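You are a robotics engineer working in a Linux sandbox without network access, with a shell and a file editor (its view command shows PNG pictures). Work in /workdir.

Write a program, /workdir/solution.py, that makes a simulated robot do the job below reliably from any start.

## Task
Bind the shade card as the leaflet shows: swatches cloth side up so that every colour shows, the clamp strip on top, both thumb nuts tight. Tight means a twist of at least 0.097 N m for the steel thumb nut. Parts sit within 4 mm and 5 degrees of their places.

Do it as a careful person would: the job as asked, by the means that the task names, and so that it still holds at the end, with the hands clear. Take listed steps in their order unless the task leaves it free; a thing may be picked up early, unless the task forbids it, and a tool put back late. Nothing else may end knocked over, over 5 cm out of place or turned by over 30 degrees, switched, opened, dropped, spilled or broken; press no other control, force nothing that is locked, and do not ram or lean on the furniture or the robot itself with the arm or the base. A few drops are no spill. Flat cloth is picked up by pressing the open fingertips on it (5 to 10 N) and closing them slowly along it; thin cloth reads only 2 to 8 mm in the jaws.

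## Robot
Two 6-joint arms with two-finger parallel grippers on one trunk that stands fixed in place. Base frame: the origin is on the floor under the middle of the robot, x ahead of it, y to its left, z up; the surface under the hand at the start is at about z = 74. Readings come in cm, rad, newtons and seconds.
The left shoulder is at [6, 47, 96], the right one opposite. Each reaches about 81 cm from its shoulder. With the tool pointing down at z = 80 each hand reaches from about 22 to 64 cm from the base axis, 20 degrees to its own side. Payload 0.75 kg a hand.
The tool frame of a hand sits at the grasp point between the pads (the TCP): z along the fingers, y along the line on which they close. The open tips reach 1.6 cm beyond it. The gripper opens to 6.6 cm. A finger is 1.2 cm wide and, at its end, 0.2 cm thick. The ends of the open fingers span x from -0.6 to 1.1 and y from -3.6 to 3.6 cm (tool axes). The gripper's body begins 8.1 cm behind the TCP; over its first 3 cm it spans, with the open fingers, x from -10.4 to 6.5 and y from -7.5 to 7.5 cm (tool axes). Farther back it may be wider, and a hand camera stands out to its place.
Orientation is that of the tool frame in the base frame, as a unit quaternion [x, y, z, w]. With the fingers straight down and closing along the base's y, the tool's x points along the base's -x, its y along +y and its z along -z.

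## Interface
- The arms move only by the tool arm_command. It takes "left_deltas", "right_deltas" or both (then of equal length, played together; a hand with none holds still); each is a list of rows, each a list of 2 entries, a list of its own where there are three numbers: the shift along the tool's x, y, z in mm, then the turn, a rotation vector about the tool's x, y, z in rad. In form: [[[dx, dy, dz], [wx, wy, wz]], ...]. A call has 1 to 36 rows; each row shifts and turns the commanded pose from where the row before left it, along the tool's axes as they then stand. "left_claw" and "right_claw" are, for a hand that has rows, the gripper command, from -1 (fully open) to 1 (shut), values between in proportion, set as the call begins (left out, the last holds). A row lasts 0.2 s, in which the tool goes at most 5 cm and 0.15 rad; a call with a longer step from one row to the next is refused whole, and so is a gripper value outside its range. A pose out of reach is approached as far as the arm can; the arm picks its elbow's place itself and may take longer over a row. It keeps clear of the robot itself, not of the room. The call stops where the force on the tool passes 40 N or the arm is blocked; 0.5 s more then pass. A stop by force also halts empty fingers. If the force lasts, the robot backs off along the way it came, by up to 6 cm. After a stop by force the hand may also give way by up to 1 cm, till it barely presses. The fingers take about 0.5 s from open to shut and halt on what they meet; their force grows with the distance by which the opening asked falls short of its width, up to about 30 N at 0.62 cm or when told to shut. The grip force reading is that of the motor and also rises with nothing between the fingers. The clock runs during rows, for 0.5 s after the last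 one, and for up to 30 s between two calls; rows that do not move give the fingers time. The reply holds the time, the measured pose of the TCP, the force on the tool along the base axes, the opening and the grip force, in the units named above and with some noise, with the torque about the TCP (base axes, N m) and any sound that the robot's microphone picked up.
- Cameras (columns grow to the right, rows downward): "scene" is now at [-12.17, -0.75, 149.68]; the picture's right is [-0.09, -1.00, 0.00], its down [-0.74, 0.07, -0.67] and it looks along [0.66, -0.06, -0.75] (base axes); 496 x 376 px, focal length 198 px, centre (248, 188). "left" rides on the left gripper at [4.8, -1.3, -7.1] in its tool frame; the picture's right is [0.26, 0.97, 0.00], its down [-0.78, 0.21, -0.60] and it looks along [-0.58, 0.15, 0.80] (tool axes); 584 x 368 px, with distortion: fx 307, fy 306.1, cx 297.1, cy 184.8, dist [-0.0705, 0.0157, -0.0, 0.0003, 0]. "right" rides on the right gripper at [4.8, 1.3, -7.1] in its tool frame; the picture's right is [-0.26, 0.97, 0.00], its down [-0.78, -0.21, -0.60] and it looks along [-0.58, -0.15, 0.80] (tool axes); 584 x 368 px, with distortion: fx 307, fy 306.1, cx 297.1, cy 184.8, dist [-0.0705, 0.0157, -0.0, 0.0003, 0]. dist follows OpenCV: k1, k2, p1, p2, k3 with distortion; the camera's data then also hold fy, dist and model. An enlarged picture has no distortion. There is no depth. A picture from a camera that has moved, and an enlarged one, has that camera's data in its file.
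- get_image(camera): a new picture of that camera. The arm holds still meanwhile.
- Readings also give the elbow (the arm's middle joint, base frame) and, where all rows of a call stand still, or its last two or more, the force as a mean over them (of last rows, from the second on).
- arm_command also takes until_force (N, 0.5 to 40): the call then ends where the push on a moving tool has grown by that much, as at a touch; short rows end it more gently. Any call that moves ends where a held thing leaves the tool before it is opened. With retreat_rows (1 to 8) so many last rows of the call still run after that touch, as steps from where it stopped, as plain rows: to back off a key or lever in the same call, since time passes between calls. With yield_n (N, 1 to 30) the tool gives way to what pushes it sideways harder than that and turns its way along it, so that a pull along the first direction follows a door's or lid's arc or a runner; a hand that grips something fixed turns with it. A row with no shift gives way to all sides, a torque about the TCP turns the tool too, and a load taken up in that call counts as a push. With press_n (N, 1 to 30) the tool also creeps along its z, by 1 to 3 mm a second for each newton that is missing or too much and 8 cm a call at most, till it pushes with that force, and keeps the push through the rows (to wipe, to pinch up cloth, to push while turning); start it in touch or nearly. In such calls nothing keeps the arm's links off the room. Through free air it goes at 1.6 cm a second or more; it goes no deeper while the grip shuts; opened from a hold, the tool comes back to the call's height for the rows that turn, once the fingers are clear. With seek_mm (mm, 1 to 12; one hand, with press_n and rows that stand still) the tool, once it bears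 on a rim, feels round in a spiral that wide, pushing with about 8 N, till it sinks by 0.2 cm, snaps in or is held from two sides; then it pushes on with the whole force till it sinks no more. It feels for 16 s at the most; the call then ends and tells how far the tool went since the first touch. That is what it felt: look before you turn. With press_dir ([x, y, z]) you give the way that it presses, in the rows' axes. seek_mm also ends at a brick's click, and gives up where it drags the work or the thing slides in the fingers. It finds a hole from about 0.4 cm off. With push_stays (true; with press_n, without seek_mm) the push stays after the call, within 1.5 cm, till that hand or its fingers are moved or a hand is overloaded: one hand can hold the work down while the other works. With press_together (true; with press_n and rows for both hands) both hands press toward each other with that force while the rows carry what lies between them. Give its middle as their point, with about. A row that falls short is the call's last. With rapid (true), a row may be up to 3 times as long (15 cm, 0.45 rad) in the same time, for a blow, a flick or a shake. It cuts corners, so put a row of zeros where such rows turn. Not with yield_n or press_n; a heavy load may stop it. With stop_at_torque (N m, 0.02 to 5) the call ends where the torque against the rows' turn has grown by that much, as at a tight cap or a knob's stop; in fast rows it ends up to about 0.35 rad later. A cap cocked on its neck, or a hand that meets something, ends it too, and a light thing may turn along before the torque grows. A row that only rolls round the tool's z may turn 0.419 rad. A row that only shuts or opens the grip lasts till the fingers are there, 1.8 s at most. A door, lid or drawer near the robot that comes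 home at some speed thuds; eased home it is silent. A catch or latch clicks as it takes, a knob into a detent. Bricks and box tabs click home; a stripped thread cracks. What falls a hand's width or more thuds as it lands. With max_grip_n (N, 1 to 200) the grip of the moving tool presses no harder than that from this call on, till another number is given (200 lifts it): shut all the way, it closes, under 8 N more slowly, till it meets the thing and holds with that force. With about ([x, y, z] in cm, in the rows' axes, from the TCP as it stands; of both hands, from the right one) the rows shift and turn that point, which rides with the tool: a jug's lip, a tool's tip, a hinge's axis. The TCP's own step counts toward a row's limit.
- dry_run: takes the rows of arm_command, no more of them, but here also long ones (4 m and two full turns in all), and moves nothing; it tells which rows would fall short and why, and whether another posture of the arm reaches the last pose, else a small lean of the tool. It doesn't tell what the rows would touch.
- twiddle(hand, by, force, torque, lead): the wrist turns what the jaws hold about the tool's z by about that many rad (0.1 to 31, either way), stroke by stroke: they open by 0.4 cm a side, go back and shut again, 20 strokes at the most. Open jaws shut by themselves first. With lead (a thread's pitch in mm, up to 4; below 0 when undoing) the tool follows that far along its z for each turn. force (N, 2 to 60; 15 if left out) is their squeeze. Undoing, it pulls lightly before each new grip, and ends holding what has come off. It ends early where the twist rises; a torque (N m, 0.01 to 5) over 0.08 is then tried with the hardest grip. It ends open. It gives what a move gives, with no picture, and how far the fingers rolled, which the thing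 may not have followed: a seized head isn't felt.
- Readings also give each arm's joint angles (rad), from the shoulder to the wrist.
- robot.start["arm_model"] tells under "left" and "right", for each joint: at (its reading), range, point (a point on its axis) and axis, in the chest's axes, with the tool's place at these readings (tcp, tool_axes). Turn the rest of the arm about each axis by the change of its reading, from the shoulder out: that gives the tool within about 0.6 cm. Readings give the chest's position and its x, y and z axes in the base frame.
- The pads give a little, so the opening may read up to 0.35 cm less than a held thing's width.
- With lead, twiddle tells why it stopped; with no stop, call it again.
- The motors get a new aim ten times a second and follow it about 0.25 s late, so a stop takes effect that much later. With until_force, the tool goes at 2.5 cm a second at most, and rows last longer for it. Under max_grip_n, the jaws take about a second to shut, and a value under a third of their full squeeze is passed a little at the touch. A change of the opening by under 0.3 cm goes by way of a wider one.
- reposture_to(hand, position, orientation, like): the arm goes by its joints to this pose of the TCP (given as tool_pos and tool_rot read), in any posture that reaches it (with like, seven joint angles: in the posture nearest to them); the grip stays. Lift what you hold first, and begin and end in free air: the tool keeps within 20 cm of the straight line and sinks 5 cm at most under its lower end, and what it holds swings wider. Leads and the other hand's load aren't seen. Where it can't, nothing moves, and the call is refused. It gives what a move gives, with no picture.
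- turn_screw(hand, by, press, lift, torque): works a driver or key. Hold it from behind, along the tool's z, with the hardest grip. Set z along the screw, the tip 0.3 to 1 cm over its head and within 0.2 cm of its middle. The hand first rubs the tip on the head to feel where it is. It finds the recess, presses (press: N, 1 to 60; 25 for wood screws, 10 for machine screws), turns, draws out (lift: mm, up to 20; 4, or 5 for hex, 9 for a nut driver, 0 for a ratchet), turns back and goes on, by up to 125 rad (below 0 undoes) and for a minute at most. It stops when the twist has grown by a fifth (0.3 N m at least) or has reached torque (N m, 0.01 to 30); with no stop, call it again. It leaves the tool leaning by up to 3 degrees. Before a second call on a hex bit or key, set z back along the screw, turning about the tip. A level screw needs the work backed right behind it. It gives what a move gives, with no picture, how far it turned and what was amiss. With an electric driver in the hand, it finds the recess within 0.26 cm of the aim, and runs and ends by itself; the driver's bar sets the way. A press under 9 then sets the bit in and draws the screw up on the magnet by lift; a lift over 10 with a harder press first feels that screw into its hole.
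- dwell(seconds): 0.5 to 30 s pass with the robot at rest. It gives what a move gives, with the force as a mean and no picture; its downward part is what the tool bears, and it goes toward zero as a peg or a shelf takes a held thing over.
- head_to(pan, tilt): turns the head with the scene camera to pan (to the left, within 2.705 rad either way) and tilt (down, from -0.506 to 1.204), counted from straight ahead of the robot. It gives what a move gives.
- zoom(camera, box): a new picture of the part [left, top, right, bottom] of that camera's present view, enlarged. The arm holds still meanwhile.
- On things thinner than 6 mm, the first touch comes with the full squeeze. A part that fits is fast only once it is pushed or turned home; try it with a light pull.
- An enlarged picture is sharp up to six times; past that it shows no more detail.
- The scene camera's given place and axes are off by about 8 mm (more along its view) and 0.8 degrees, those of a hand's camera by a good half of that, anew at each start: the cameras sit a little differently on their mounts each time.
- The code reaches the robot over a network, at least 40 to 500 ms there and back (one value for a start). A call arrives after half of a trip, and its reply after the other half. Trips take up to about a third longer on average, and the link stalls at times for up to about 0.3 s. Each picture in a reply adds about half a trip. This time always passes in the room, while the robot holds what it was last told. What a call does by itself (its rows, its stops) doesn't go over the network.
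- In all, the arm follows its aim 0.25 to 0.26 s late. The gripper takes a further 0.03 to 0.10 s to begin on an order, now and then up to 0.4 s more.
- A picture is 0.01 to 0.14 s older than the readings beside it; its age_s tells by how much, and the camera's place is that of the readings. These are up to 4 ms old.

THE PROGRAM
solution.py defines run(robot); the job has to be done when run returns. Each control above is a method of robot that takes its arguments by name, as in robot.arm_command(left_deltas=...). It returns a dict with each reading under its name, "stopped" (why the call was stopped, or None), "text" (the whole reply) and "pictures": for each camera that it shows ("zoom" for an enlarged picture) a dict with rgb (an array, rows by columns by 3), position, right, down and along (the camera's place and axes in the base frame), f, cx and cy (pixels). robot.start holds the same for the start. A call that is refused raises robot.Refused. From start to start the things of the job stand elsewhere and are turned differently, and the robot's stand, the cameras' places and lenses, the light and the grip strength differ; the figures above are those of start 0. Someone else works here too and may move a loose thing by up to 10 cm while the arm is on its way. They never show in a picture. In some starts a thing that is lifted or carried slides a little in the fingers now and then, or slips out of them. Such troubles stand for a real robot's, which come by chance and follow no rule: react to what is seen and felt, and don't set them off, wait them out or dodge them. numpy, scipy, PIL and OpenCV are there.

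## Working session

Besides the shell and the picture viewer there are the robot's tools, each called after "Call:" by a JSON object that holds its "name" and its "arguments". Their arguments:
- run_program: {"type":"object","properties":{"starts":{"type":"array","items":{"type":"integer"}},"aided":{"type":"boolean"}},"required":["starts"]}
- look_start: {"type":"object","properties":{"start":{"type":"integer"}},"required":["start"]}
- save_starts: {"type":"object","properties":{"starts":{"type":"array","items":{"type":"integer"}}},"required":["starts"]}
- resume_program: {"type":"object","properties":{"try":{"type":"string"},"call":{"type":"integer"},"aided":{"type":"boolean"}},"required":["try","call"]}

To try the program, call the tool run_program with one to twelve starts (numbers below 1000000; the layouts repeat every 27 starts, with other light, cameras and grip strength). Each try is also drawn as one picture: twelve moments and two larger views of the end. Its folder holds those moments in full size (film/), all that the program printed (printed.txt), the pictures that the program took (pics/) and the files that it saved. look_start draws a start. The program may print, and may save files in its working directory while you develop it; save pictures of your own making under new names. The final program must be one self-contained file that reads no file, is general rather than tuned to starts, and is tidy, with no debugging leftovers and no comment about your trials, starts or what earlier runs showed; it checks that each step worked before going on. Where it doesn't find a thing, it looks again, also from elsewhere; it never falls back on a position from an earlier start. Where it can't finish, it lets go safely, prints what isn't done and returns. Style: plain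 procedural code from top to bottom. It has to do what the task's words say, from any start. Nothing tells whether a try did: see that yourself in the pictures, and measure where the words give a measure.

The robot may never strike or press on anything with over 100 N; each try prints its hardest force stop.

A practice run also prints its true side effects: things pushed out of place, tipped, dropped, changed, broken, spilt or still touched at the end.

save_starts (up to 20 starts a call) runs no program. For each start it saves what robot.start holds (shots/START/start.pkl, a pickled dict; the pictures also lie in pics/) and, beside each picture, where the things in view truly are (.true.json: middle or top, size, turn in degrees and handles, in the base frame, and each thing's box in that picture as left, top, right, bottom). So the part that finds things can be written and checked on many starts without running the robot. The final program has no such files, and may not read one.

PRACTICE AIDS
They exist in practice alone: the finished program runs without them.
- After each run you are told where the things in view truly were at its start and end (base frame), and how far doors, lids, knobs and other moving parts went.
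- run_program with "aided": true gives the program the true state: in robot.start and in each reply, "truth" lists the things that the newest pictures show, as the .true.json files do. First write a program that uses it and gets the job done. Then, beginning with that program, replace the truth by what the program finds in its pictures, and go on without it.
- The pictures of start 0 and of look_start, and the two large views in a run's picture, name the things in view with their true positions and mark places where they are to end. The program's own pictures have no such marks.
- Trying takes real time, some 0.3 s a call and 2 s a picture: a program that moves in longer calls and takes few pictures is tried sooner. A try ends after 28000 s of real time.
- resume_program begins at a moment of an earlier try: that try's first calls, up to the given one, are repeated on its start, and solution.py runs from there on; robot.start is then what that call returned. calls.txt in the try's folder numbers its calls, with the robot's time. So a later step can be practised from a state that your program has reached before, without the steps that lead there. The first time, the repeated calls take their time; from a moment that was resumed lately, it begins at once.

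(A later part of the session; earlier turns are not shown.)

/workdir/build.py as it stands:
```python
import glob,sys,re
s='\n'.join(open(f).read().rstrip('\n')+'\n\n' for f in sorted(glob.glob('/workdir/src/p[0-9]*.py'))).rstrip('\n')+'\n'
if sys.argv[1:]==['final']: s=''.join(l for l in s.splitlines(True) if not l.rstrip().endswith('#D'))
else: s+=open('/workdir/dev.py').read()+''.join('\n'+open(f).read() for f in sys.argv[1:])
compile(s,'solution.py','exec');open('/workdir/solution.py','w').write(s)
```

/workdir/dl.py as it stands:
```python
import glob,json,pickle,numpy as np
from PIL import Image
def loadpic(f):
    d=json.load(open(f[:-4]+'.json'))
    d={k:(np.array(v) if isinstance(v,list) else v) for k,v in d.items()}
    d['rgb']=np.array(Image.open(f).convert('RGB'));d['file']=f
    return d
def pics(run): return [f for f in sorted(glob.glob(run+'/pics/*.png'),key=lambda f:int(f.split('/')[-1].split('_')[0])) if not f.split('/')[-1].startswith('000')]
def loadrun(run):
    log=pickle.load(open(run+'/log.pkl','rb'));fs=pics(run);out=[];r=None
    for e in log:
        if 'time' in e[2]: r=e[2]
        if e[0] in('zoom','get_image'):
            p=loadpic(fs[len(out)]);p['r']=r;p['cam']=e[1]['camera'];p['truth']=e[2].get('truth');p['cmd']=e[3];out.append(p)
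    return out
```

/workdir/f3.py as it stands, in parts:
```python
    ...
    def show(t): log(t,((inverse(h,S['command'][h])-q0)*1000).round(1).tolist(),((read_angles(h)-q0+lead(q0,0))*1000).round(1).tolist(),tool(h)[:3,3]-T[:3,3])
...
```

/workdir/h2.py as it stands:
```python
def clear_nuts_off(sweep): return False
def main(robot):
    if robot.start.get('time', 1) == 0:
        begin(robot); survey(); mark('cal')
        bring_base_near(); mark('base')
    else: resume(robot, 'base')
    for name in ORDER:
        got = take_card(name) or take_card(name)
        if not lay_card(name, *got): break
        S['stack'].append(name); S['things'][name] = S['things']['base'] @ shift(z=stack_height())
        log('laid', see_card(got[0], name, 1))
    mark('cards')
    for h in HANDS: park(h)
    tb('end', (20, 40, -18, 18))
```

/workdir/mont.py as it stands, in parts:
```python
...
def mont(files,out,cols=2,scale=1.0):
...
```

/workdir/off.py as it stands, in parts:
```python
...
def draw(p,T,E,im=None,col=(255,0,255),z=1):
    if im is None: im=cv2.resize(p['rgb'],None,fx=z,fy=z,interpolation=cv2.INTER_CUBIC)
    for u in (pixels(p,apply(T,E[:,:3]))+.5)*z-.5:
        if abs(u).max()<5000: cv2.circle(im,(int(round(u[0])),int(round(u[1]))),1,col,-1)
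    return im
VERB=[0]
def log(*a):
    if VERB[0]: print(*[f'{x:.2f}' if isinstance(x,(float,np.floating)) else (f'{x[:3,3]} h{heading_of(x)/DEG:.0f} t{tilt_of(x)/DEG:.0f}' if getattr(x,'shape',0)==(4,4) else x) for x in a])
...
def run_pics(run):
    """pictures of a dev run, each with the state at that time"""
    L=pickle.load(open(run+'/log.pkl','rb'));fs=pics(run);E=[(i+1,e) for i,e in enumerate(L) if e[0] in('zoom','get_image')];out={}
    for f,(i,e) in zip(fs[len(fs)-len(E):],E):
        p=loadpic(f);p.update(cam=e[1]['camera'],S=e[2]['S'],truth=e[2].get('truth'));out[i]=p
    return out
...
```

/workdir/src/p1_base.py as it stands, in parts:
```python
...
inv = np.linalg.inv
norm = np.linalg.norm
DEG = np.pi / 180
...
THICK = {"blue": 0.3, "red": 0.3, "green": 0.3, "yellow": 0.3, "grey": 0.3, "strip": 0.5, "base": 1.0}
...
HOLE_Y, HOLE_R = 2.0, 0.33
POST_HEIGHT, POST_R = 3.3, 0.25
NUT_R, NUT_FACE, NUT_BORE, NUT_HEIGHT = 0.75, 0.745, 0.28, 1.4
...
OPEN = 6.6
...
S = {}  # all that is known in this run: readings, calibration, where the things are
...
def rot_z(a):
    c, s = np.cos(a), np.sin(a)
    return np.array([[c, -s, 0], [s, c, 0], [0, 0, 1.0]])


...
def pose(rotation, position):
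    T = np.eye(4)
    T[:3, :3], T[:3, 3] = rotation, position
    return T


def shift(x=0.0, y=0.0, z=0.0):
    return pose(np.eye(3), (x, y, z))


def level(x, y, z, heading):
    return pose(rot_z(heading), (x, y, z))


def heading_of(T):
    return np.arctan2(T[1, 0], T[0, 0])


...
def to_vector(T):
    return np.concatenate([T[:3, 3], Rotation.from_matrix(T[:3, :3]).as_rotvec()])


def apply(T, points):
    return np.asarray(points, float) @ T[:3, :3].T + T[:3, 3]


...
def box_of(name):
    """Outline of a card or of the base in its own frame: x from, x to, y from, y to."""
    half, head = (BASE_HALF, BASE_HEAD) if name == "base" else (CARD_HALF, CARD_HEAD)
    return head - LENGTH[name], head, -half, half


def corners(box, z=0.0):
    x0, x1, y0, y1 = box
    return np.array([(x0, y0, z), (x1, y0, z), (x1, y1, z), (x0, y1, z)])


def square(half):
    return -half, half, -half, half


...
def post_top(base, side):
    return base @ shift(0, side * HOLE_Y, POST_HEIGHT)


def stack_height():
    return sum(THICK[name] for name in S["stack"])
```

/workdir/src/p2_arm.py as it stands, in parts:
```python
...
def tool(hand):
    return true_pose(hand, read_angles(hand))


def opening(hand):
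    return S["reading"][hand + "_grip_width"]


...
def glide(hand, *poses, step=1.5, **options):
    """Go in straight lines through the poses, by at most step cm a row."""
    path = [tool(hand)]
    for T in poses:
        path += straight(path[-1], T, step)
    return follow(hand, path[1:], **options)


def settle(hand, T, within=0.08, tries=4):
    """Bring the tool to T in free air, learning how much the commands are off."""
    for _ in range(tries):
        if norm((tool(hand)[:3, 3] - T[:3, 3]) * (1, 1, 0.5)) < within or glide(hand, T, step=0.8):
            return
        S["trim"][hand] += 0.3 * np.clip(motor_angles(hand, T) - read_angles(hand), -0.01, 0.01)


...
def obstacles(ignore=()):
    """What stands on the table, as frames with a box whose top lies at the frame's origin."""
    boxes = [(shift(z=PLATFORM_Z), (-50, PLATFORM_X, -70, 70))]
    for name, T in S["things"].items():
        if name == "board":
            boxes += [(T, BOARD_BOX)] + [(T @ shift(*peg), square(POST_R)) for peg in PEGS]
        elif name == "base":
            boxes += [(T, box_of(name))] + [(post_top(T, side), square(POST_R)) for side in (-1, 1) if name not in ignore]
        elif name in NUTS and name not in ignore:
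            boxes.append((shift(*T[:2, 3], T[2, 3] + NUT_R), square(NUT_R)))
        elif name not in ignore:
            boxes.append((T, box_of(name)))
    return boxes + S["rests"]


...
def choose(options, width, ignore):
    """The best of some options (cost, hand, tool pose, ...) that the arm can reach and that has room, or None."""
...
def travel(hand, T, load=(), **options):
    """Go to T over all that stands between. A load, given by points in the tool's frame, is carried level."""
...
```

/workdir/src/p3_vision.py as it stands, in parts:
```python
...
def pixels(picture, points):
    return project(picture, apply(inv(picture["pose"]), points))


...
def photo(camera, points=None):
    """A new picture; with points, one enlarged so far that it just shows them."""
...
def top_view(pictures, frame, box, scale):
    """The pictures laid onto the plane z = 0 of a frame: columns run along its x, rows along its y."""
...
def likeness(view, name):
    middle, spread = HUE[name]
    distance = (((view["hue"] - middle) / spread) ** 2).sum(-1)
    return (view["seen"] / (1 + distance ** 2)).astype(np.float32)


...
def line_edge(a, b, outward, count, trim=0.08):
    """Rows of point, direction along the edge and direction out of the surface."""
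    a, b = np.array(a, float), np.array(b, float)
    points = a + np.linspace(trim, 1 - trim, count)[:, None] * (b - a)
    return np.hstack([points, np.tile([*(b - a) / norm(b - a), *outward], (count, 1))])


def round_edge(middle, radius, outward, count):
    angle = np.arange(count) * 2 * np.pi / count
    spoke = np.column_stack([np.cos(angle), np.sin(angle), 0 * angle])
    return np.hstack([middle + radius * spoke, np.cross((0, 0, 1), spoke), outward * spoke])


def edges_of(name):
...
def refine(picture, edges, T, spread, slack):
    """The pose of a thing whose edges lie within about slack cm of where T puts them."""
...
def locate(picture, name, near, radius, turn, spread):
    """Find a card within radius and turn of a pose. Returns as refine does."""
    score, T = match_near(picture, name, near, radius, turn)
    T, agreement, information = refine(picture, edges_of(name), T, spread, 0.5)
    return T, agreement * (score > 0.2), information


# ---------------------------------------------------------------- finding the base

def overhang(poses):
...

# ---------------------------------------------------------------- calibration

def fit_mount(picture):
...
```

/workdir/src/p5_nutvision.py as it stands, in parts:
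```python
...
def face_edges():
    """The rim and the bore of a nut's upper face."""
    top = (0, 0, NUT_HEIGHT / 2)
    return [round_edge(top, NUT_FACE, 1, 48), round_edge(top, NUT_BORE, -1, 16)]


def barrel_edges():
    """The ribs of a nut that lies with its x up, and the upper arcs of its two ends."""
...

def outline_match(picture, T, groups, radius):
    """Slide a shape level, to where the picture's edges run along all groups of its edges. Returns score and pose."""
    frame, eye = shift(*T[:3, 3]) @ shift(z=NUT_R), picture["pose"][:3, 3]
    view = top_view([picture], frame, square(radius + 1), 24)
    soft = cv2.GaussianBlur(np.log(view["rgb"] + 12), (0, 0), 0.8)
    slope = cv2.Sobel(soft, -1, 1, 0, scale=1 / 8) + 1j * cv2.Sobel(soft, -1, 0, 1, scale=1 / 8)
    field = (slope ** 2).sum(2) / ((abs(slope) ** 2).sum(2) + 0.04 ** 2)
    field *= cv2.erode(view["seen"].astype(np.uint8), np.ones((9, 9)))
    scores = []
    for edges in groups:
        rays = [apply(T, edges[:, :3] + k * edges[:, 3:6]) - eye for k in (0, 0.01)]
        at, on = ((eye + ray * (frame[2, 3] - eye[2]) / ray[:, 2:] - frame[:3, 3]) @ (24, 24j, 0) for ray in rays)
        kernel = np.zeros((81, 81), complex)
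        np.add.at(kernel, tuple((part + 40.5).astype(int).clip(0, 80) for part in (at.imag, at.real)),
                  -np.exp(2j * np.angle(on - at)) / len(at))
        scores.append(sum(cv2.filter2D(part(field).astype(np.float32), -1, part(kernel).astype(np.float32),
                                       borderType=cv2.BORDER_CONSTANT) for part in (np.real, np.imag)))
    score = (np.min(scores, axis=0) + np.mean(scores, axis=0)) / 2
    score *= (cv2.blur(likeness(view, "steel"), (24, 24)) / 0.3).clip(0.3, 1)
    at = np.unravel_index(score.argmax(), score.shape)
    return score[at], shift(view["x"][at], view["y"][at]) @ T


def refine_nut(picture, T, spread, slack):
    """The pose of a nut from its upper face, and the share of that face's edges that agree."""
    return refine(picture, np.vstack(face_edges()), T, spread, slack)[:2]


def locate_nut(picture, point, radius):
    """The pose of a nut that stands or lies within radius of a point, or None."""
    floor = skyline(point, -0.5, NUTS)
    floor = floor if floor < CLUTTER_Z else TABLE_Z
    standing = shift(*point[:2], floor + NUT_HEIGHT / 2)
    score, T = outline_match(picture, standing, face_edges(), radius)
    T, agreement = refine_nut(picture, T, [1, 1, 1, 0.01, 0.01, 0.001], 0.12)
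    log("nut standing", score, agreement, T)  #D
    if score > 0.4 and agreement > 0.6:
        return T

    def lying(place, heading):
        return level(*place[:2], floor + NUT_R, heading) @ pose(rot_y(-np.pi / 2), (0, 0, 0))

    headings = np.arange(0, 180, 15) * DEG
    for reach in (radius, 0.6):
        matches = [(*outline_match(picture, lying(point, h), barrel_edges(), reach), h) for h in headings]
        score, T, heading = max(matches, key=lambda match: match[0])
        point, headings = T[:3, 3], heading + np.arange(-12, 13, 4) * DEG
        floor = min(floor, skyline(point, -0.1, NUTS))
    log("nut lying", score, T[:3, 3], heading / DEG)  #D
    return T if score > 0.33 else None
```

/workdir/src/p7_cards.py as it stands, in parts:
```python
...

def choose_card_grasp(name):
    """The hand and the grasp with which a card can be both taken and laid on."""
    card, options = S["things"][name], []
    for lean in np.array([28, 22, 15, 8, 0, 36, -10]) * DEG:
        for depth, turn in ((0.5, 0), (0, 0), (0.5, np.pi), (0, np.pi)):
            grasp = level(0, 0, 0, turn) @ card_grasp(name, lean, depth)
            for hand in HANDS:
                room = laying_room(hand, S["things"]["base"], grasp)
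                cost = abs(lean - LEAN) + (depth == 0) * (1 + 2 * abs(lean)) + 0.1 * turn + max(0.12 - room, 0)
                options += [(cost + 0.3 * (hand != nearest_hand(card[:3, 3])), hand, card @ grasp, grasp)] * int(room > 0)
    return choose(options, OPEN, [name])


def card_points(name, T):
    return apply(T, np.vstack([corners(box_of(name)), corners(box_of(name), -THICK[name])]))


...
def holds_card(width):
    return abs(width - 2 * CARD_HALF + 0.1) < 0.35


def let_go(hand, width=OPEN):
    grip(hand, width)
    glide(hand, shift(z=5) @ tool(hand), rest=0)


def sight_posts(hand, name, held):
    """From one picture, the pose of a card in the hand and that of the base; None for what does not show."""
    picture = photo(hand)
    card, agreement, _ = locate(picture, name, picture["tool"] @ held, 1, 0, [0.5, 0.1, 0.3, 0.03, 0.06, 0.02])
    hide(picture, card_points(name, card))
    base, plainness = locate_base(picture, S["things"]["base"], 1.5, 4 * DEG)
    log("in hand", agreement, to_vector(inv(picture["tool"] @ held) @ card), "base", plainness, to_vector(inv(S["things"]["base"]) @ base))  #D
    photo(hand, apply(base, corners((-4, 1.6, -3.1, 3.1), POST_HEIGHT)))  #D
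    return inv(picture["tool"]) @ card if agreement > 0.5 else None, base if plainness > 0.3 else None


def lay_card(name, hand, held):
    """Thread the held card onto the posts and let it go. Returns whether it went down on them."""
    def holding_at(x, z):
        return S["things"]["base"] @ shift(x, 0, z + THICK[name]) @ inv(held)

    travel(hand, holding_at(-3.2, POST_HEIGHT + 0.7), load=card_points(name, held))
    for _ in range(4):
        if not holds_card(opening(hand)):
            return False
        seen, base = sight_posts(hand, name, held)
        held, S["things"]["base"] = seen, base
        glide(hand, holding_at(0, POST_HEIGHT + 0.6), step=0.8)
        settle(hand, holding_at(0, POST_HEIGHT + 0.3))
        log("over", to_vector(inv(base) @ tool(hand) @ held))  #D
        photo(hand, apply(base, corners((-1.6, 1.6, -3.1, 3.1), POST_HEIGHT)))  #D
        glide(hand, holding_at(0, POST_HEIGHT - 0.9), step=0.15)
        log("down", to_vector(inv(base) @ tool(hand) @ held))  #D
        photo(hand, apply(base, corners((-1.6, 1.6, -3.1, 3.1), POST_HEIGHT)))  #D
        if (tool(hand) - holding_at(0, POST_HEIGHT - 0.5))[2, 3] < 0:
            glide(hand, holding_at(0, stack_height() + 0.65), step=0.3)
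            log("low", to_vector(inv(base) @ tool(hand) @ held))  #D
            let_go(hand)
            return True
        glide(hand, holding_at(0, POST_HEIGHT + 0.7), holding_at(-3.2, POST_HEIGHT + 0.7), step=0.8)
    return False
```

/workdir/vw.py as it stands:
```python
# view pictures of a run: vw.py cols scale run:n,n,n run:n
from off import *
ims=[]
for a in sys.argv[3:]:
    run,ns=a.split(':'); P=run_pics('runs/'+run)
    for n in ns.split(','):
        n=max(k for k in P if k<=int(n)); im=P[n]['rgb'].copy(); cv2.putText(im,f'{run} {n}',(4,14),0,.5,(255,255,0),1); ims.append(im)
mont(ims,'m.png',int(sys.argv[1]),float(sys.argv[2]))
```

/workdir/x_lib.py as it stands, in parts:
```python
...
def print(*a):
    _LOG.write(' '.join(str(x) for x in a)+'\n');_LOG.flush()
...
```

View /workdir/m.png

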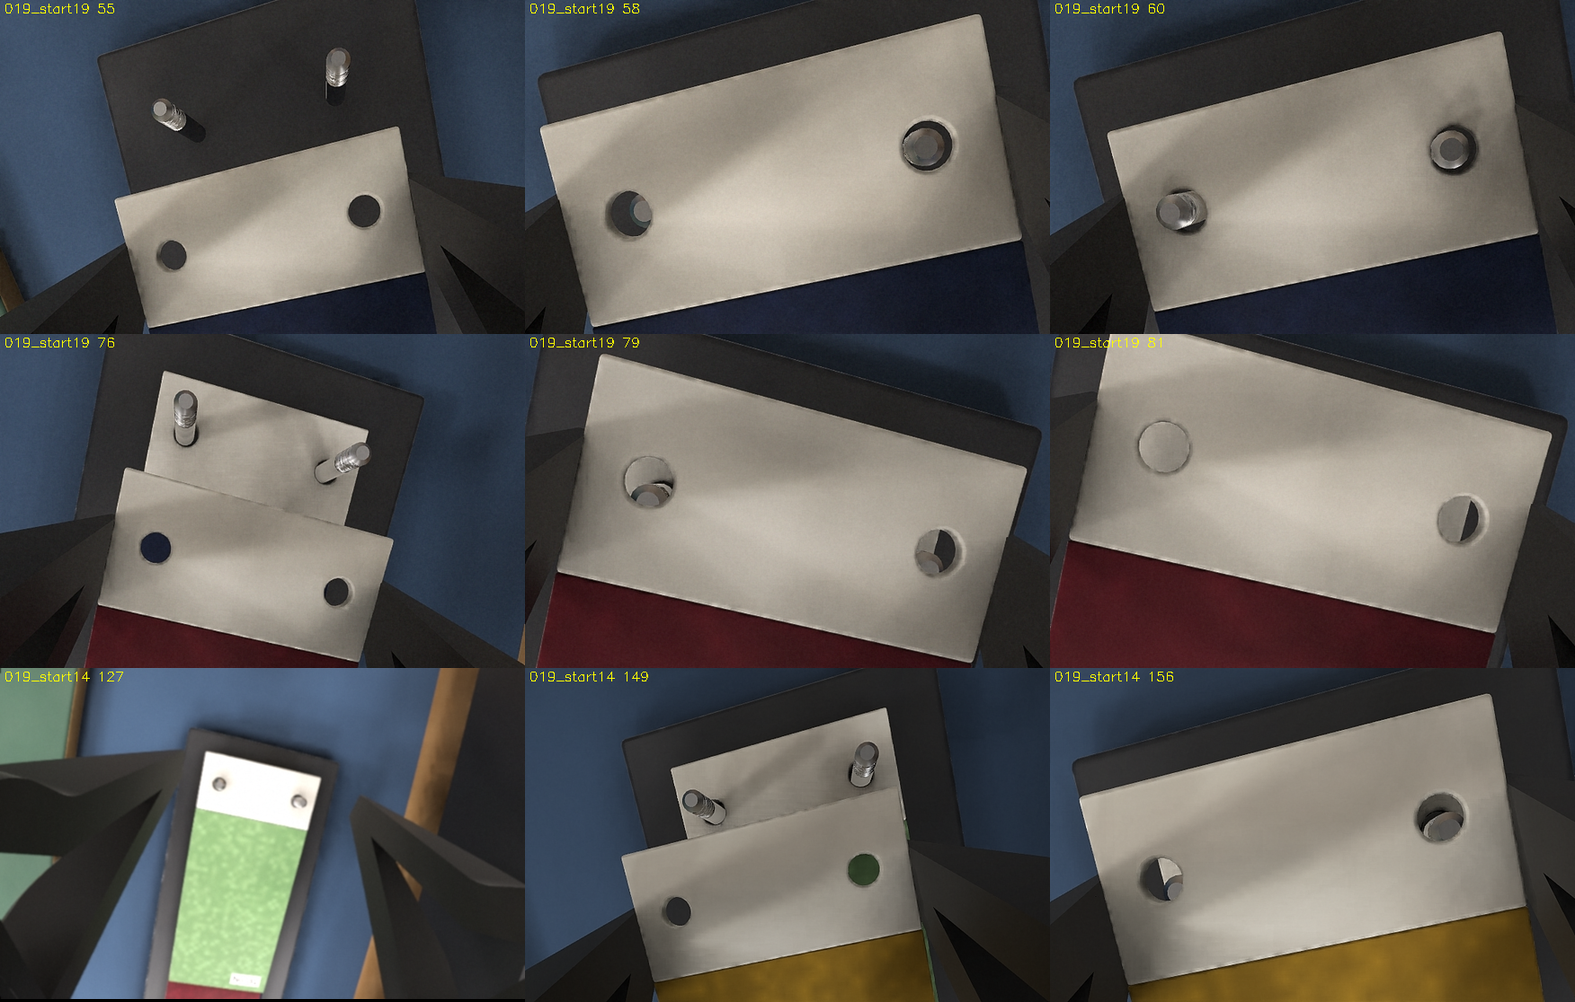

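```bash
cd /workdir
python - <<'E'
p='src/p5_nutvision.py'; s=open(p).read()
a=s.index('def outline_match'); b=s.index('def refine_nut')
s=s[:a]+s[b:]
s=s.replace('outline_match(picture, standing, face_edges(), radius)','outline_match(picture, standing, face_edges(), radius, 24)').replace('barrel_edges(), reach), h)','barrel_edges(), reach, 24), h)')
open(p,'w').write(s)
p='src/p3_vision.py'; s=open(p).read()
s=s.replace('''# ---------------------------------------------------------------- finding the base
''','''def outline_match(picture, T, groups, radius, scale):
    """Slide a steel shape level, to where the picture's edges run along all groups of its own. Returns score and pose."""
    frame, eye = shift(*apply(T, groups[0][:, :3]).mean(0)), picture["pose"][:3, 3]
    view = top_view([picture], frame, square(radius + 1), scale)
    soft = cv2.GaussianBlur(np.log(view["rgb"] + 12), (0, 0), 0.8)
    slope = cv2.Sobel(soft, -1, 1, 0, scale=1 / 8) + 1j * cv2.Sobel(soft, -1, 0, 1, scale=1 / 8)
    field = (slope ** 2).sum(2) / ((abs(slope) ** 2).sum(2) + 0.04 ** 2)
    field *= cv2.erode(view["seen"].astype(np.uint8), np.ones((9, 9)))
    scores, size = [], int(1.5 * scale)
    for edges in groups:
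        rays = [apply(T, edges[:, :3] + k * edges[:, 3:6]) - eye for k in (0, 0.01)]
        at, on = ((eye + ray * (frame[2, 3] - eye[2]) / ray[:, 2:] - frame[:3, 3]) @ (1, 1j, 0) * scale for ray in rays)
        kernel = np.zeros((2 * size + 1, 2 * size + 1), complex)
        np.add.at(kernel, tuple((part + size + 0.5).astype(int).clip(0, 2 * size) for part in (at.imag, at.real)),
                  -np.exp(2j * np.angle(on - at)) / len(at))
        scores.append(sum(cv2.filter2D(part(field).astype(np.float32), -1, part(kernel).astype(np.float32),
                                       borderType=cv2.BORDER_CONSTANT) for part in (np.real, np.imag)))
    score = (np.min(scores, axis=0) + np.mean(scores, axis=0)) / 2
    score *= (cv2.blur(likeness(view, "steel"), (24, 24)) / 0.3).clip(0.3, 1)
    score *= np.maximum(abs(view["x"]), abs(view["y"])) <= radius
    at = np.unravel_index(score.argmax(), score.shape)
    return score[at], shift(view["x"][at], view["y"][at]) @ T


# ---------------------------------------------------------------- finding the base
''')
s=s.replace('''# ---------------------------------------------------------------- calibration
''','''def locate_tip(picture, top, radius):
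    """Slide the top of a post level, to where its flat tip, its chamfer and its flanks show. Returns score and pose."""
    eye = apply(inv(top), picture["pose"][:3, 3])
    aside = POST_R * np.array([-eye[1], eye[0], 0]) / norm(eye[:2])
    flanks = [line_edge(s * aside - (0, 0, CHAMFER), s * aside - (0, 0, 0.8), s * aside, 8) for s in (-1, 1)]
    groups = [round_edge((0, 0, 0), POST_R - CHAMFER, 1, 40), np.vstack([round_edge((0, 0, -CHAMFER), POST_R, 1, 48)] + flanks)]
    return outline_match(picture, top, groups, radius, 60)


def locate_posts(picture, base, radius):
    """The pose of the base from its posts' tips, whose spacing tells how far away they are; None if they do not show."""
    scores, tops = zip(*(locate_tip(picture, post_top(base, side), radius) for side in (-1, 1)))
    eye, (a, b) = picture["pose"][:3, 3], np.array(tops)[:, :3, 3]
    middle = eye + ((a + b) / 2 - eye) * 2 * HOLE_Y / norm(b - a)
    found = level(*middle, np.arctan2(a[0] - b[0], b[1] - a[1])) @ shift(z=-POST_HEIGHT)
    log("tips", np.array(scores), to_vector(inv(base) @ found))  #D
    agrees = abs(found[2, 3] - base[2, 3]) < 0.8 and abs(heading_of(inv(base) @ found)) < 4 * DEG
    return found if agrees and min(scores) > 0.2 else None


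# ---------------------------------------------------------------- calibration
''')
open(p,'w').write(s)
p='src/p1_base.py'; s=open(p).read()
s=s.replace('POST_HEIGHT, POST_R = 3.3, 0.25','POST_HEIGHT, POST_R, CHAMFER = 3.3, 0.25, 0.115')
open(p,'w').write(s)
E
sed -i 's/^def log(\*a):/def log(*a):\n    a=[x*[1,1,1,57.3,57.3,57.3] if getattr(x,"shape",0)==(6,) else x for x in a]/' off.py
cat > t6.py <<'E'
from off import *
VERB[0]=1
ims=[]
for run in sys.argv[1:]:
    P=run_pics('runs/'+run)
    ns=[int(l[1:].split()[0])+1 for l in open('runs/'+run+'/log.txt') if 'in hand' in l][:6]
    for n in ns:
        p=at(P[n]); near=S['things']['base']
        print(run,n,end=' ');T=locate_posts(p,near,1.0)
        if T is None: T=near
        for s in (-1,1):
            im=draw(p,post_top(T,s),np.vstack([round_edge((0,0,0),.135,1,6),round_edge((0,0,-CHAMFER),.25,1,12),round_edge((0,0,-1.2),.25,1,12),round_edge((0,0,stack_height()-3.3),.25,1,12)]),z=2)
            u=(pixels(p,apply(post_top(T,s),(0,0,-1)))*2).astype(int); im=np.pad(im,((100,100),(100,100),(0,0)))[u[1]+25:u[1]+175,u[0]+25:u[0]+175]
            ims.append(im)
mont(ims,'m.png',10,1)
E
python t6.py 019_start14 019_start19 019_start7 019_start26
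```

```text
019_start14 66 tips [0.65 0.68] [ 0.22 -0.23 -0.14 -0.    0.    0.23]
019_start14 87 tips [0.48 0.7 ] [ 0.03  0.07 -0.13  0.   -0.   -0.49]
019_start14 109 tips [0.56 0.7 ] [ 0.1   0.09 -0.18 -0.   -0.    0.23]
019_start14 118 tips [0.54 0.66] [-0.01 -0.01 -0.26 -0.   -0.   -0.02]
019_start14 141 tips [0.55 0.64] [ 0.03 -0.08 -0.28 -0.   -0.    0.23]
019_start14 149 tips [0.66 0.82] [-0.65 -0.56 -0.18  0.   -0.   -0.01]
019_start19 55 tips [0.64 0.73] [ 0.03 -0.11  0.04  0.01 -0.03  0.27]
019_start19 76 tips [0.63 0.61] [ 0.08  0.08  0.24 -0.    0.   -0.76]
019_start19 84 tips [0.62 0.74] [-0.13  0.01  0.26  0.    0.   -0.02]
019_start19 92 tips [0.6  0.66] [-0.18  0.01  0.26  0.    0.   -0.02]
019_start19 100 tips [0.66 0.71] [-0.1  -0.01  0.21  0.    0.    0.18]
019_start7 85 tips [0.65 0.54] [ 0.02 -0.1   0.24  0.01  0.02 -0.35]
019_start7 94 tips [0.64 0.61] [-0.12  0.05  0.25 -0.    0.   -0.13]
019_start7 105 tips [0.61 0.65] [-0.12  0.05  0.28 -0.    0.   -0.18]
019_start7 127 tips [0.67 0.63] [ 0.07  0.14 -0.14 -0.    0.   -0.05]
019_start7 136 tips [0.39 0.61] [-0.63  0.65 -0.72  4.67 -0.99 -0.42]
019_start7 147 tips [0.65 0.55] [-0.72  0.97 -0.08 -0.    0.    0.12]
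019_start26 65 tips [0.49 0.69] [ 0.28  0.26  0.11  0.   -0.    0.35]
019_start26 87 tips [0.65 0.69] [-0.32 -0.33  0.18 -0.    0.   -0.54]
019_start26 95 tips [0.62 0.83] [-0.2  -0.11  0.24  0.    0.    0.01]
019_start26 103 tips [0.53 0.82] [-0.19 -0.12  0.2   0.    0.   -0.03]
019_start26 111 tips [0.58 0.82] [-0.24 -0.12  0.24  0.    0.    0.01]
```

View /workdir/m.png

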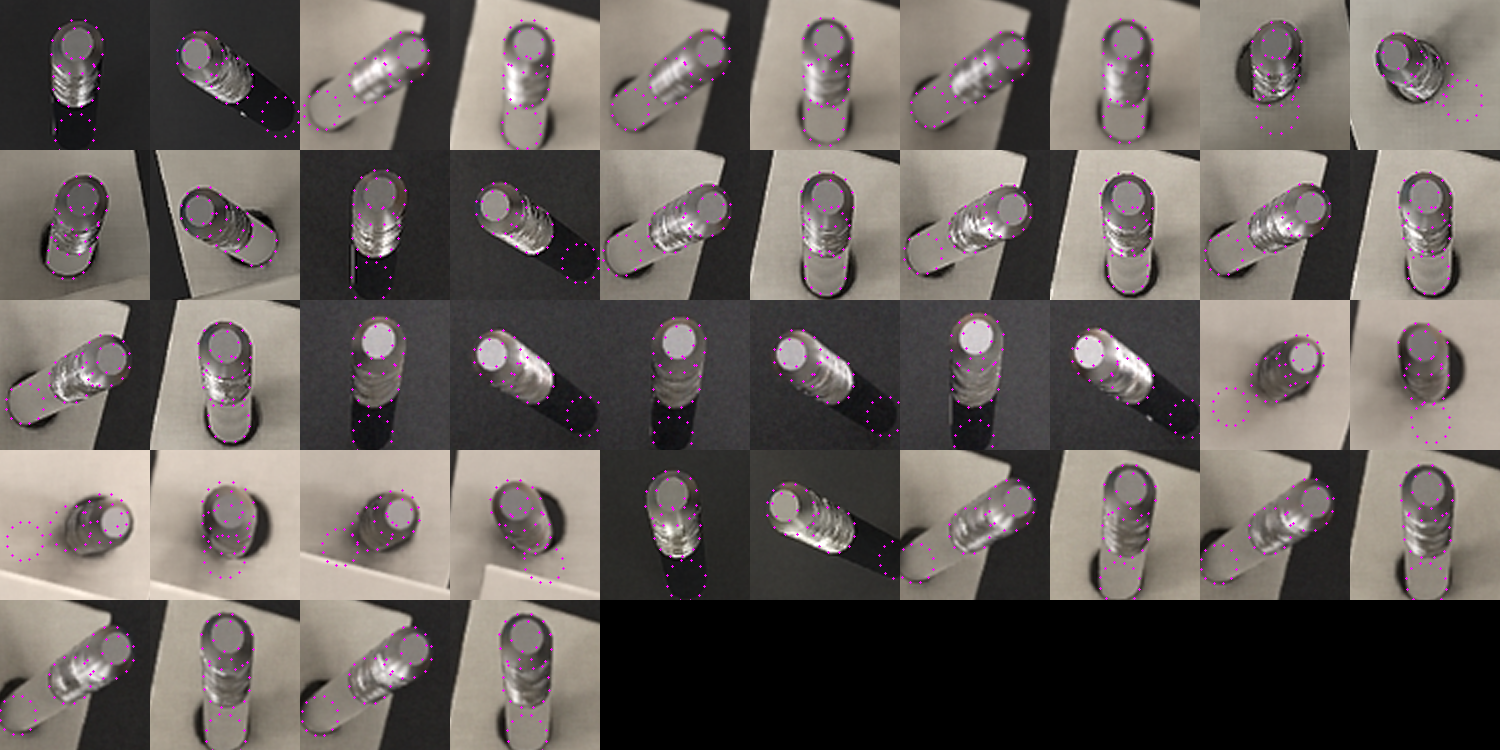

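```bash
cd /workdir && python - <<'E'
p='src/p2_arm.py'; s=open(p).read()
s=s.replace('''            boxes += [(T, box_of(name))] + [(post_top(T, side), square(POST_R)) for side in (-1, 1) if name not in ignore]
''','''            boxes += [(T, box_of(name)), (T @ shift(z=stack_height()), box_of("grey"))]
            boxes += [(post_top(T, side), square(POST_R)) for side in (-1, 1) if name not in ignore]
''')
open(p,'w').write(s)
p='src/p7_cards.py'; s=open(p).read()
s=s.replace('''    card, options = S["things"][name], []
''','''    card, deep, options = S["things"][name], tip_depth(), []
''').replace("((0.5, 0), (0, 0), (0.5, np.pi), (0, np.pi))","((deep, 0), (0, 0), (deep, np.pi), (0, np.pi))").replace("return choose(options, OPEN, [name])",'return choose(options, OPEN, [name, "base"])')
s=s.replace('''def choose_card_grasp''','''def tip_depth():
    """How far the fingertips may reach below the next card, if they are to take it down past the threads."""
    return min(0.5, SHANK - 0.5 - stack_height())


def choose_card_grasp''')
a=s.index('def sight_posts')
s=s[:a]+'''def sight_posts(hand, name, held):
    """The pose of a card in the hand and that of the base; None for what does not show."""
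    base = S["things"]["base"]
    wide, close = photo(hand), photo(hand, apply(base, corners((-4.5, 1.8, -3.3, 3.3), POST_HEIGHT)))
    card, agreement, _ = locate(wide, name, wide["tool"] @ held, 1.5, 0, [0.5, 0.1, 0.3, 0.03, 0.1, 0.02])
    card = refine(close, edges_of(name), card, [0.2, 0.1, 0.1, 0.003, 0.003, 0.01], 0.12)[0]
    log("in hand", agreement, to_vector(inv(wide["tool"] @ held) @ card))  #D
    return inv(wide["tool"]) @ card if agreement > 0.5 else None, locate_posts(close, base, 1.3)


def work_down(hand, T, tries):
    """Lower the tool lightly to T. Where it sticks, it is lifted a little and set down again a hair aside."""
    glide(hand, T, step=0.15)
    for i in range(tries):
        log("down", i, to_vector(inv(S["things"]["base"]) @ tool(hand) @ inv(T) @ S["things"]["base"]))  #D
        lag = (tool(hand) - T)[2, 3]
        if lag < 0.25:
            return True
        aside = shift(*rot_z(heading_of(S["things"]["base"]) + 2.4 * i) @ (-0.05 * np.sqrt(i + 1), 0, 0)) @ T
        settle(hand, shift(z=lag + 0.2) @ aside, within=0.06, tries=2)
        glide(hand, aside, step=0.15)
    return (tool(hand) - T)[2, 3] < 0.25


def lay_card(name, hand, held):
    """Thread the held card onto the posts and let it go. Returns whether it went down on them."""
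    def holding_at(x, z):
        return S["things"]["base"] @ shift(x, 0, z + THICK[name]) @ inv(held)

    travel(hand, holding_at(-3.2, POST_HEIGHT + 0.8), load=card_points(name, held))
    for _ in range(4):
        if not holds_card(opening(hand)):
            return False
        seen, base = sight_posts(hand, name, held)
        held, S["things"]["base"] = seen, base
        glide(hand, holding_at(0, POST_HEIGHT + 0.8), holding_at(0, POST_HEIGHT + 0.3), step=0.6)
        settle(hand, holding_at(0, POST_HEIGHT + 0.25), within=0.06)
        log("over", to_vector(inv(base) @ tool(hand) @ held))  #D
        if work_down(hand, holding_at(0, POST_HEIGHT - 0.6), 3) and work_down(hand, holding_at(0, SHANK - 0.5), 8):
            glide(hand, holding_at(0, stack_height() + tip_depth()), step=0.2)
            log("low", to_vector(inv(base) @ tool(hand) @ held))  #D
            let_go(hand)
            return True
        glide(hand, holding_at(0, POST_HEIGHT + 0.8), holding_at(-3.2, POST_HEIGHT + 0.8), step=0.5)
    return False
'''
open(p,'w').write(s)
p='src/p1_base.py'; s=open(p).read()
s=s.replace('POST_HEIGHT, POST_R, CHAMFER = 3.3, 0.25, 0.115','POST_HEIGHT, SHANK, POST_R, CHAMFER = 3.3, 2.1, 0.25, 0.115')
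open(p,'w').write(s)
E
sed -i "s/log('laid', see_card(got\[0\], name, 1))/log('laid', see_card(got[0], name, 1)); S['things'].pop(name, 0)/" h2.py; python build.py h2.py
```

```text
(no output)
```

Call:
{"name": "run_program", "arguments": {"starts": [14,7,19,13], "aided": true}}

```text
start 14: the program ran to its end; ended at 637 s after 287 calls; force stops 0; side effects: sc grey is still touched; picture: runs/020_start14/film.png
truly, at the start (base frame, cm): shade card base middle [46.2, 2.7, 77.3], turned -92.0 degrees; blue swatch middle [55.0, -22.0, 76.6], turned -90.0 degrees; red swatch middle [55.0, 17.5, 76.6], turned -90.0 degrees; green swatch middle [53.0, 37.5, 76.6], turned -90.0 degrees; yellow swatch middle [52.0, -11.5, 76.6], turned -90.0 degrees; grey swatch middle [51.0, 27.5, 76.6], turned -90.0 degrees; clamp strip middle [59.0, -33.0, 76.6], turned -90.0 degrees; steel thumb nut middle [59.5, -28.0, 75.9], turned -99.0 degrees; steel thumb nut middle [58.2, -5.1, 75.9], turned -4.0 degrees; swatch board middle [55.0, 3.0, 75.2], turned -90.0 degrees
truly, at the end (base frame, cm): shade card base middle [28.3, -2.1, 76.1], turned 178.0 degrees; blue swatch middle [28.2, -2.4, 75.4], turned 178.0 degrees; red swatch middle [28.2, -3.8, 75.7], turned 178.0 degrees; green swatch middle [28.2, -5.2, 76.0], turned 178.0 degrees; yellow swatch middle [28.1, -6.5, 76.3], turned 178.0 degrees; grey swatch middle [28.6, 41.1, 95.0], turned -70.0 degrees; clamp strip middle [59.0, -33.0, 76.6], turned -90.0 degrees; pink face towel middle [44.4, -52.6, 76.3], its own corners [[52.6, -52.9, 75.7], [50.3, -60.6, 74.7], [46.8, -62.8, 75.8], [36.8, -45.2, 81.9]], 38% lying open; towel basket middle [54.5, -53.6, 77.0], turned -90.0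 degrees; green face towel middle [63.2, -54.0, 76.9], its own corners [[57.7, -46.2, 75.7], [62.2, -53.4, 74.7], [71.9, -62.7, 79.5], [63.5, -44.5, 76.9]], 29% lying open

start 7: the program ran to its end; ended at 551 s after 212 calls; force stops 0; side effects: none; picture: runs/020_start7/film.png
truly, at the start (base frame, cm): shade card base middle [43.8, 2.2, 77.3], turned 73.0 degrees; blue swatch middle [53.3, -21.7, 76.6], turned -88.0 degrees; red swatch middle [52.1, 17.8, 76.6], turned -88.0 degrees; green swatch middle [49.5, 37.8, 76.6], turned -88.0 degrees; yellow swatch middle [50.0, -11.2, 76.6], turned -88.0 degrees; grey swatch middle [47.8, 27.7, 76.6], turned -88.0 degrees; clamp strip middle [57.6, -32.5, 76.6], turned -88.0 degrees; steel thumb nut middle [54.6, -27.5, 75.9], turned 19.0 degrees; swatch board middle [52.5, 3.3, 75.2], turned -88.0 degrees; pink face towel middle [44.4, -52.6, 76.3], its own corners [[52.6, -52.9, 75.7], [50.3, -60.5, 74.7], [46.8, -62.8, 75.8], [36.8, -45.2, 81.9]], 38% lying open; towel basket middle [54.5, -53.6, 77.0], turned -90.0 degrees; green face towel middle [63.2, -53.9, 76.9], its own corners [[57.7, -46.2, 75.7], [62.2, -53.4, 74.7], [71.9, -62.7, 79.5], [63.5, -44.5, 76.9]], 29% lying open
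truly, at the end (base frame, cm): shade card base middle [31.7, 3.1, 76.1], turned 2.0 degrees; blue swatch middle [31.7, 3.5, 75.4], turned 2.0 degrees; red swatch middle [31.5, 4.9, 75.7], turned 2.0 degrees; green swatch middle [31.4, 6.3, 76.0], turned 2.0 degrees; yellow swatch middle [31.5, 7.7, 76.3], turned 2.0 degrees; grey swatch middle [31.4, 9.1, 76.6], turned 2.0 degrees; clamp strip middle [31.4, 11.6, 77.0], turned 2.0 degrees; pink face towel middle [44.4, -52.6, 76.3], its own corners [[52.6, -52.9, 75.7], [50.3, -60.5, 74.7], [46.8, -62.8, 75.8], [36.8, -45.2, 81.9]], 38% lying open; towel basket middle [54.5, -53.6, 77.0], turned -90.0 degrees; green face towel middle [63.2, -53.9, 76.9], its own corners [[57.7, -46.2, 75.7], [62.2, -53.4, 74.7], [71.9, -62.7, 79.5], [63.5, -44.5, 76.9]], 29% lying open

start 19: the program ran to its end; ended at 551 s after 267 calls; force stops 0; side effects: sc grey is still touched; picture: runs/020_start19/film.png
truly, at the start (base frame, cm): shade card base middle [37.2, 13.3, 77.1], turned 170.0 degrees; blue swatch middle [54.2, -19.3, 76.6], turned -90.0 degrees; red swatch middle [54.4, 20.2, 76.6], turned -90.0 degrees; green swatch middle [52.4, 40.2, 76.6], turned -90.0 degrees; yellow swatch middle [51.3, -8.8, 76.6], turned -90.0 degrees; grey swatch middle [50.4, 30.2, 76.6], turned -90.0 degrees; clamp strip middle [58.2, -30.3, 76.6], turned -90.0 degrees; steel thumb nut middle [65.7, -35.9, 75.9], turned -178.0 degrees; steel thumb nut middle [47.0, -26.2, 75.9], turned 178.0 degrees; swatch board middle [54.3, 5.7, 75.2], turned -90.0 degrees
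truly, at the end (base frame, cm): shade card base middle [29.5, -3.2, 76.1], turned 171.0 degrees; blue swatch middle [29.3, -3.5, 75.4], turned 172.0 degrees; red swatch middle [29.2, -4.9, 75.7], turned 172.0 degrees; green swatch middle [29.0, -6.3, 76.0], turned 172.0 degrees; yellow swatch middle [28.7, -7.6, 76.3], turned 172.0 degrees; grey swatch middle [28.0, 40.8, 94.9], turned -70.0 degrees; clamp strip middle [58.2, -30.3, 76.6], turned -90.0 degrees; pink face towel middle [44.4, -52.6, 76.3], its own corners [[52.6, -52.9, 75.7], [50.3, -60.5, 74.7], [46.8, -62.8, 75.8], [36.8, -45.2, 81.9]], 38% lying open; towel basket middle [54.5, -53.6, 77.0], turned -90.0 degrees; green face towel middle [63.2, -53.9, 76.9], its own corners [[57.7, -46.2, 75.7], [62.2, -53.4, 74.7], [71.9, -62.7, 79.5], [63.5, -44.5, 76.9]], 29% lying open

start 13: the program ran to its end; ended at 606 s after 269 calls; force stops 0; side effects: sc grey is still touched; picture: runs/020_start13/film.png
truly, at the start (base frame, cm): shade card base middle [33.6, -4.4, 76.9], turned 12.0 degrees; blue swatch middle [53.3, -19.1, 76.6], turned -91.0 degrees; red swatch middle [54.1, 20.4, 76.6], turned -91.0 degrees; green swatch middle [52.5, 40.4, 76.6], turned -91.0 degrees; yellow swatch middle [50.5, -8.5, 76.6], turned -91.0 degrees; grey swatch middle [50.3, 30.5, 76.6], turned -91.0 degrees; clamp strip middle [57.1, -30.2, 76.6], turned -91.0 degrees; steel thumb nut middle [59.0, -10.7, 75.9], turned -96.0 degrees; steel thumb nut middle [61.1, -36.8, 75.9], turned 48.0 degrees; pink face towel middle [44.4, -52.6, 76.3], its own corners [[52.6, -52.9, 75.7], [50.3, -60.5, 74.7], [46.9, -62.7, 75.8], [36.8, -45.1, 81.9]], 38% lying open; swatch board middle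 [53.8, 5.9, 75.2], turned -91.0 degrees; towel basket middle [54.5, -53.6, 77.0], turned -90.0 degrees; green face towel middle [63.2, -53.9, 76.9], its own corners [[57.7, -46.1, 75.7], [62.2, -53.4, 74.7], [71.9, -62.7, 79.5], [63.5, -44.5, 76.9]], 29% lying open
truly, at the end (base frame, cm): shade card base middle [30.7, -1.8, 76.1], turned 9.0 degrees; blue swatch middle [30.7, -1.5, 75.4], turned 9.0 degrees; red swatch middle [30.5, -0.1, 75.7], turned 9.0 degrees; green swatch middle [30.2, 1.2, 76.0], turned 9.0 degrees; yellow swatch middle [30.0, 2.6, 76.3], turned 9.0 degrees; grey swatch middle [29.2, 41.5, 95.0], turned -70.0 degrees; clamp strip middle [57.1, -30.2, 76.6], turned -91.0 degrees; pink face towel middle [44.4, -52.6, 76.3], its own corners [[52.6, -52.9, 75.7], [50.3, -60.5, 74.7], [46.9, -62.7, 75.8], [36.8, -45.1, 81.9]], 38% lying open; towel basket middle [54.5, -53.6, 77.0], turned -90.0 degrees; green face towel middle [63.2, -53.9, 76.9], its own corners [[57.7, -46.1, 75.7], [62.2, -53.4, 74.7], [71.9, -62.7, 79.5], [63.5, -44.5, 76.9]], 29% lying open
```

```bash
cd /workdir && cat > sm.py <<'E'
# short summary of threading in logs
import sys,re
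for r in sys.argv[1:]:
    o=''
    for l in open(f'runs/{r}/log.txt'):
        w=l.split('] ',1)[-1].strip()
        n=[float(x) for x in re.findall(r'-?\d+\.\d*',w)]
        if w.startswith('take'): o+='\n '+l.split()[0]+' '+' '.join(w.split()[1:4])+' '+w.split()[-1]+':'
        elif w.startswith('down'): o+=f' {n[2]:.1f}' if n[2]<.25 else f' ({n[0]:.2f},{n[1]:.2f},{n[2]:.2f})'
        elif w.startswith('over'): o+=' |'
        elif w.startswith('laid'): o+=' '+w
        elif w.startswith(('STOP','Trace','Runt')): o+=' '+w[:90]
    print(r,'\n'.join(x[:330] for x in o.split('\n')))
E
python sm.py 020_start14 020_start7 020_start19 020_start13; for s in 7 13; do sed -n '/MARK cal/,/MARK base/p' runs/020_start$s/log.txt | grep 'lead\|push\|err' | cut -c1-130; done
```

```text
020_start14 
 [54 blue 0.00 right t152.0: | 0.1 0.1 laid 0.28
 [76 red 0.00 left t152.0: | 0.1 0.0 laid 0.41
 [98 green 0.00 left t152.0: | -0.1 -0.1 laid 0.36
 [122 yellow 0.00 right t152.0: | 0.0 (-0.05,0.09,0.43) 0.1 laid 0.35
 [147 grey 0.00 left t152.0: | 0.2 (0.11,0.03,0.37) (0.10,0.07,0.42) (0.12,0.04,0.32) (0.07,0.06,0.37) (-0.04,0.02,0.32) (0.13,0.05,0.54) (0.09,0.04,0.58) (0.10,-0.03,0.40) | 0.2 (0.15,0.13,0.63) (0.00,0.01,0.42) (0.11,-0.05,0.34) (0.05,0.05,0.33) (0.08,-0.01,0.46) (0.12,0.05,0.61) (0.11,0.07,0.63) (0.10,-0.02,0.46) | 0.1 (0.07,
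020_start7 
 [69 blue 0.00 right t152.0: | 0.2 -0.1 laid 0.35
 [92 red 0.00 left t152.0: | (-0.06,-0.05,0.27) 0.0 0.0 laid 0.33
 [117 green 0.00 left t152.0: | 0.1 (-0.03,-0.02,0.54) -0.1 laid 0.36
 [142 yellow 0.00 right t152.0: | 0.1 -0.0 laid 0.33
 [163 grey 0.00 left t152.0: | 0.1 0.1 laid 0.29
 [187 strip 0.00 right t152.0: | -0.0 0.1 laid 0.33
020_start19 
 [45 blue 0.00 right t152.0: | -0.1 (-0.12,0.12,0.48) (-0.13,0.10,0.41) 0.1 laid 0.26
 [70 red 0.00 left t152.0: | (0.10,0.05,0.58) 0.2 (0.02,0.15,0.50) (-0.10,0.11,0.32) (0.08,0.05,0.51) (0.06,0.17,0.50) (-0.05,0.00,0.37) (0.17,0.12,0.51) (-0.03,0.12,0.26) (0.05,0.01,0.30) laid 0.33
 [121 green 0.00 left t152.0: | 0.1 (-0.03,0.12,0.50) -0.1 laid 0.24
 [145 yellow 0.00 right t152.0: | -0.1 0.0 laid 0.35
 [169 grey 0.00 left t152.0: | 0.1 (-0.04,0.13,0.59) (-0.03,0.02,0.41) (0.00,0.14,0.56) (0.05,0.15,0.56) (0.04,0.02,0.47) (0.12,0.17,0.58) (0.09,0.09,0.44) (0.11,0.07,0.57) | (0.11,0.04,0.61) (0.18,0.11,0.61) (0.26,-0.02,0.60) | (0.25,0.10,0.59) (0.01,0.09,0.42) (0.01,0.02,0.47) | (0.27,0.13,0.63) (0.08,0.09,0.60) (0.02,0.11,0.4
020_start13 
 [51 blue 0.00 right t152.0: | (0.21,-0.01,0.54) 0.2 (0.10,-0.12,0.47) 0.2 laid 0.24
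 [81 red 0.10 left t158.0: | 0.1 0.1 laid 0.34
 [102 green 0.10 left t158.0: | 0.0 0.1 laid 0.35
 [122 yellow 0.00 right t152.0: | 0.2 0.1 laid 0.35
 [145 grey 0.10 left t158.0: | 0.0 (-0.07,-0.03,0.48) (-0.09,-0.03,0.47) (-0.07,-0.06,0.51) (0.02,0.04,0.38) (-0.07,-0.04,0.52) (0.00,0.01,0.33) (-0.10,0.00,0.53) (-0.03,-0.05,0.51) | -0.1 (-0.06,0.00,0.26) (-0.08,-0.00,0.27) (0.03,-0.01,0.25) (-0.02,0.07,0.27) (-0.04,-0.04,0.50) (0.04,-0.02,0.51) (-0.10,-0.01,0.28) (-0.07,-0.04
[35 95s] base [36.02  4.86 76.2 ] h163.0 t0.0 err [-0.28 -0.27  0.   -0.   -0.   -0.  ]
[35 95s] lead 0.00 left [36.8   6.71 78.7 ] h163.0 t180.0 12 of 31 [28.32  9.12 75.6 ] h160.2 t0.0
[44 126s] base [28.29  8.01 75.39] h165.3 t5.5 err [-0.45 -0.24  0.39 -1.63  5.27  0.41]
[44 126s] push 0.31 left [46.47  9.97 77.16] h165.3 t162.0 26 of 26 [25.98  5.95 75.2 ] h98.2 t0.0
[51 156s] base [30.28 10.71 75.  ] h90.5 t0.0 err [-0.94  1.03  0.   -0.   -0.   -5.46]
[55 162s] base [32.8  12.02 75.  ] h95.5 t0.0 err [ 0.1  -1.61  0.    0.    0.   -0.5 ]
[57 169s] base [31.64 11.82 75.6 ] h96.3 t7.1 err [ 0.02 -0.44  0.6  -7.11  0.44  0.3 ]
[57 169s] push 0.31 left [39.97 -4.46 77.16] h96.3 t162.0 7 of 7 [30.93 11.83 75.2 ] h81.7 t0.0
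[63 190s] base [32.05 11.84 75.64] h92.4 t7.2 err [ 0.23 -0.65  0.64 -7.21 -0.01  0.41]
[67 195s] base [32.15 11.49 75.  ] h92.0 t0.0 err [-0.13 -0.75  0.    0.    0.   -0.  ]
[69 202s] base [31.57 11.62 75.  ] h93.4 t0.0 err [ 0.02 -0.16  0.    0.   -0.    1.37]
[35 90s] base [31.3  3.8 75.6] h101.4 t6.1 err [ 0.    0.55  0.6  -5.91  1.34 -0.51]
[35 90s] push 0.00 right [ 41.16 -12.16  77.15] h101.4 t180.0 9 of 9 [30.33  3.78 75.2 ] h81.5 t0.0
[42 115s] base [31.2   3.34 75.  ] h92.3 t0.0 err [-0.13  0.71  0.   -0.01  0.02  0.3 ]
[42 115s] lead 0.00 right [33.2   3.23 77.5 ] h92.3 t180.0 9 of 9 [28.53  6.68 75.24] h99.2 t0.0
[51 138s] base [28.65  6.43 75.  ] h99.3 t0.0 err [-0.05  0.74  0.   -0.01  0.03  0.26]
```

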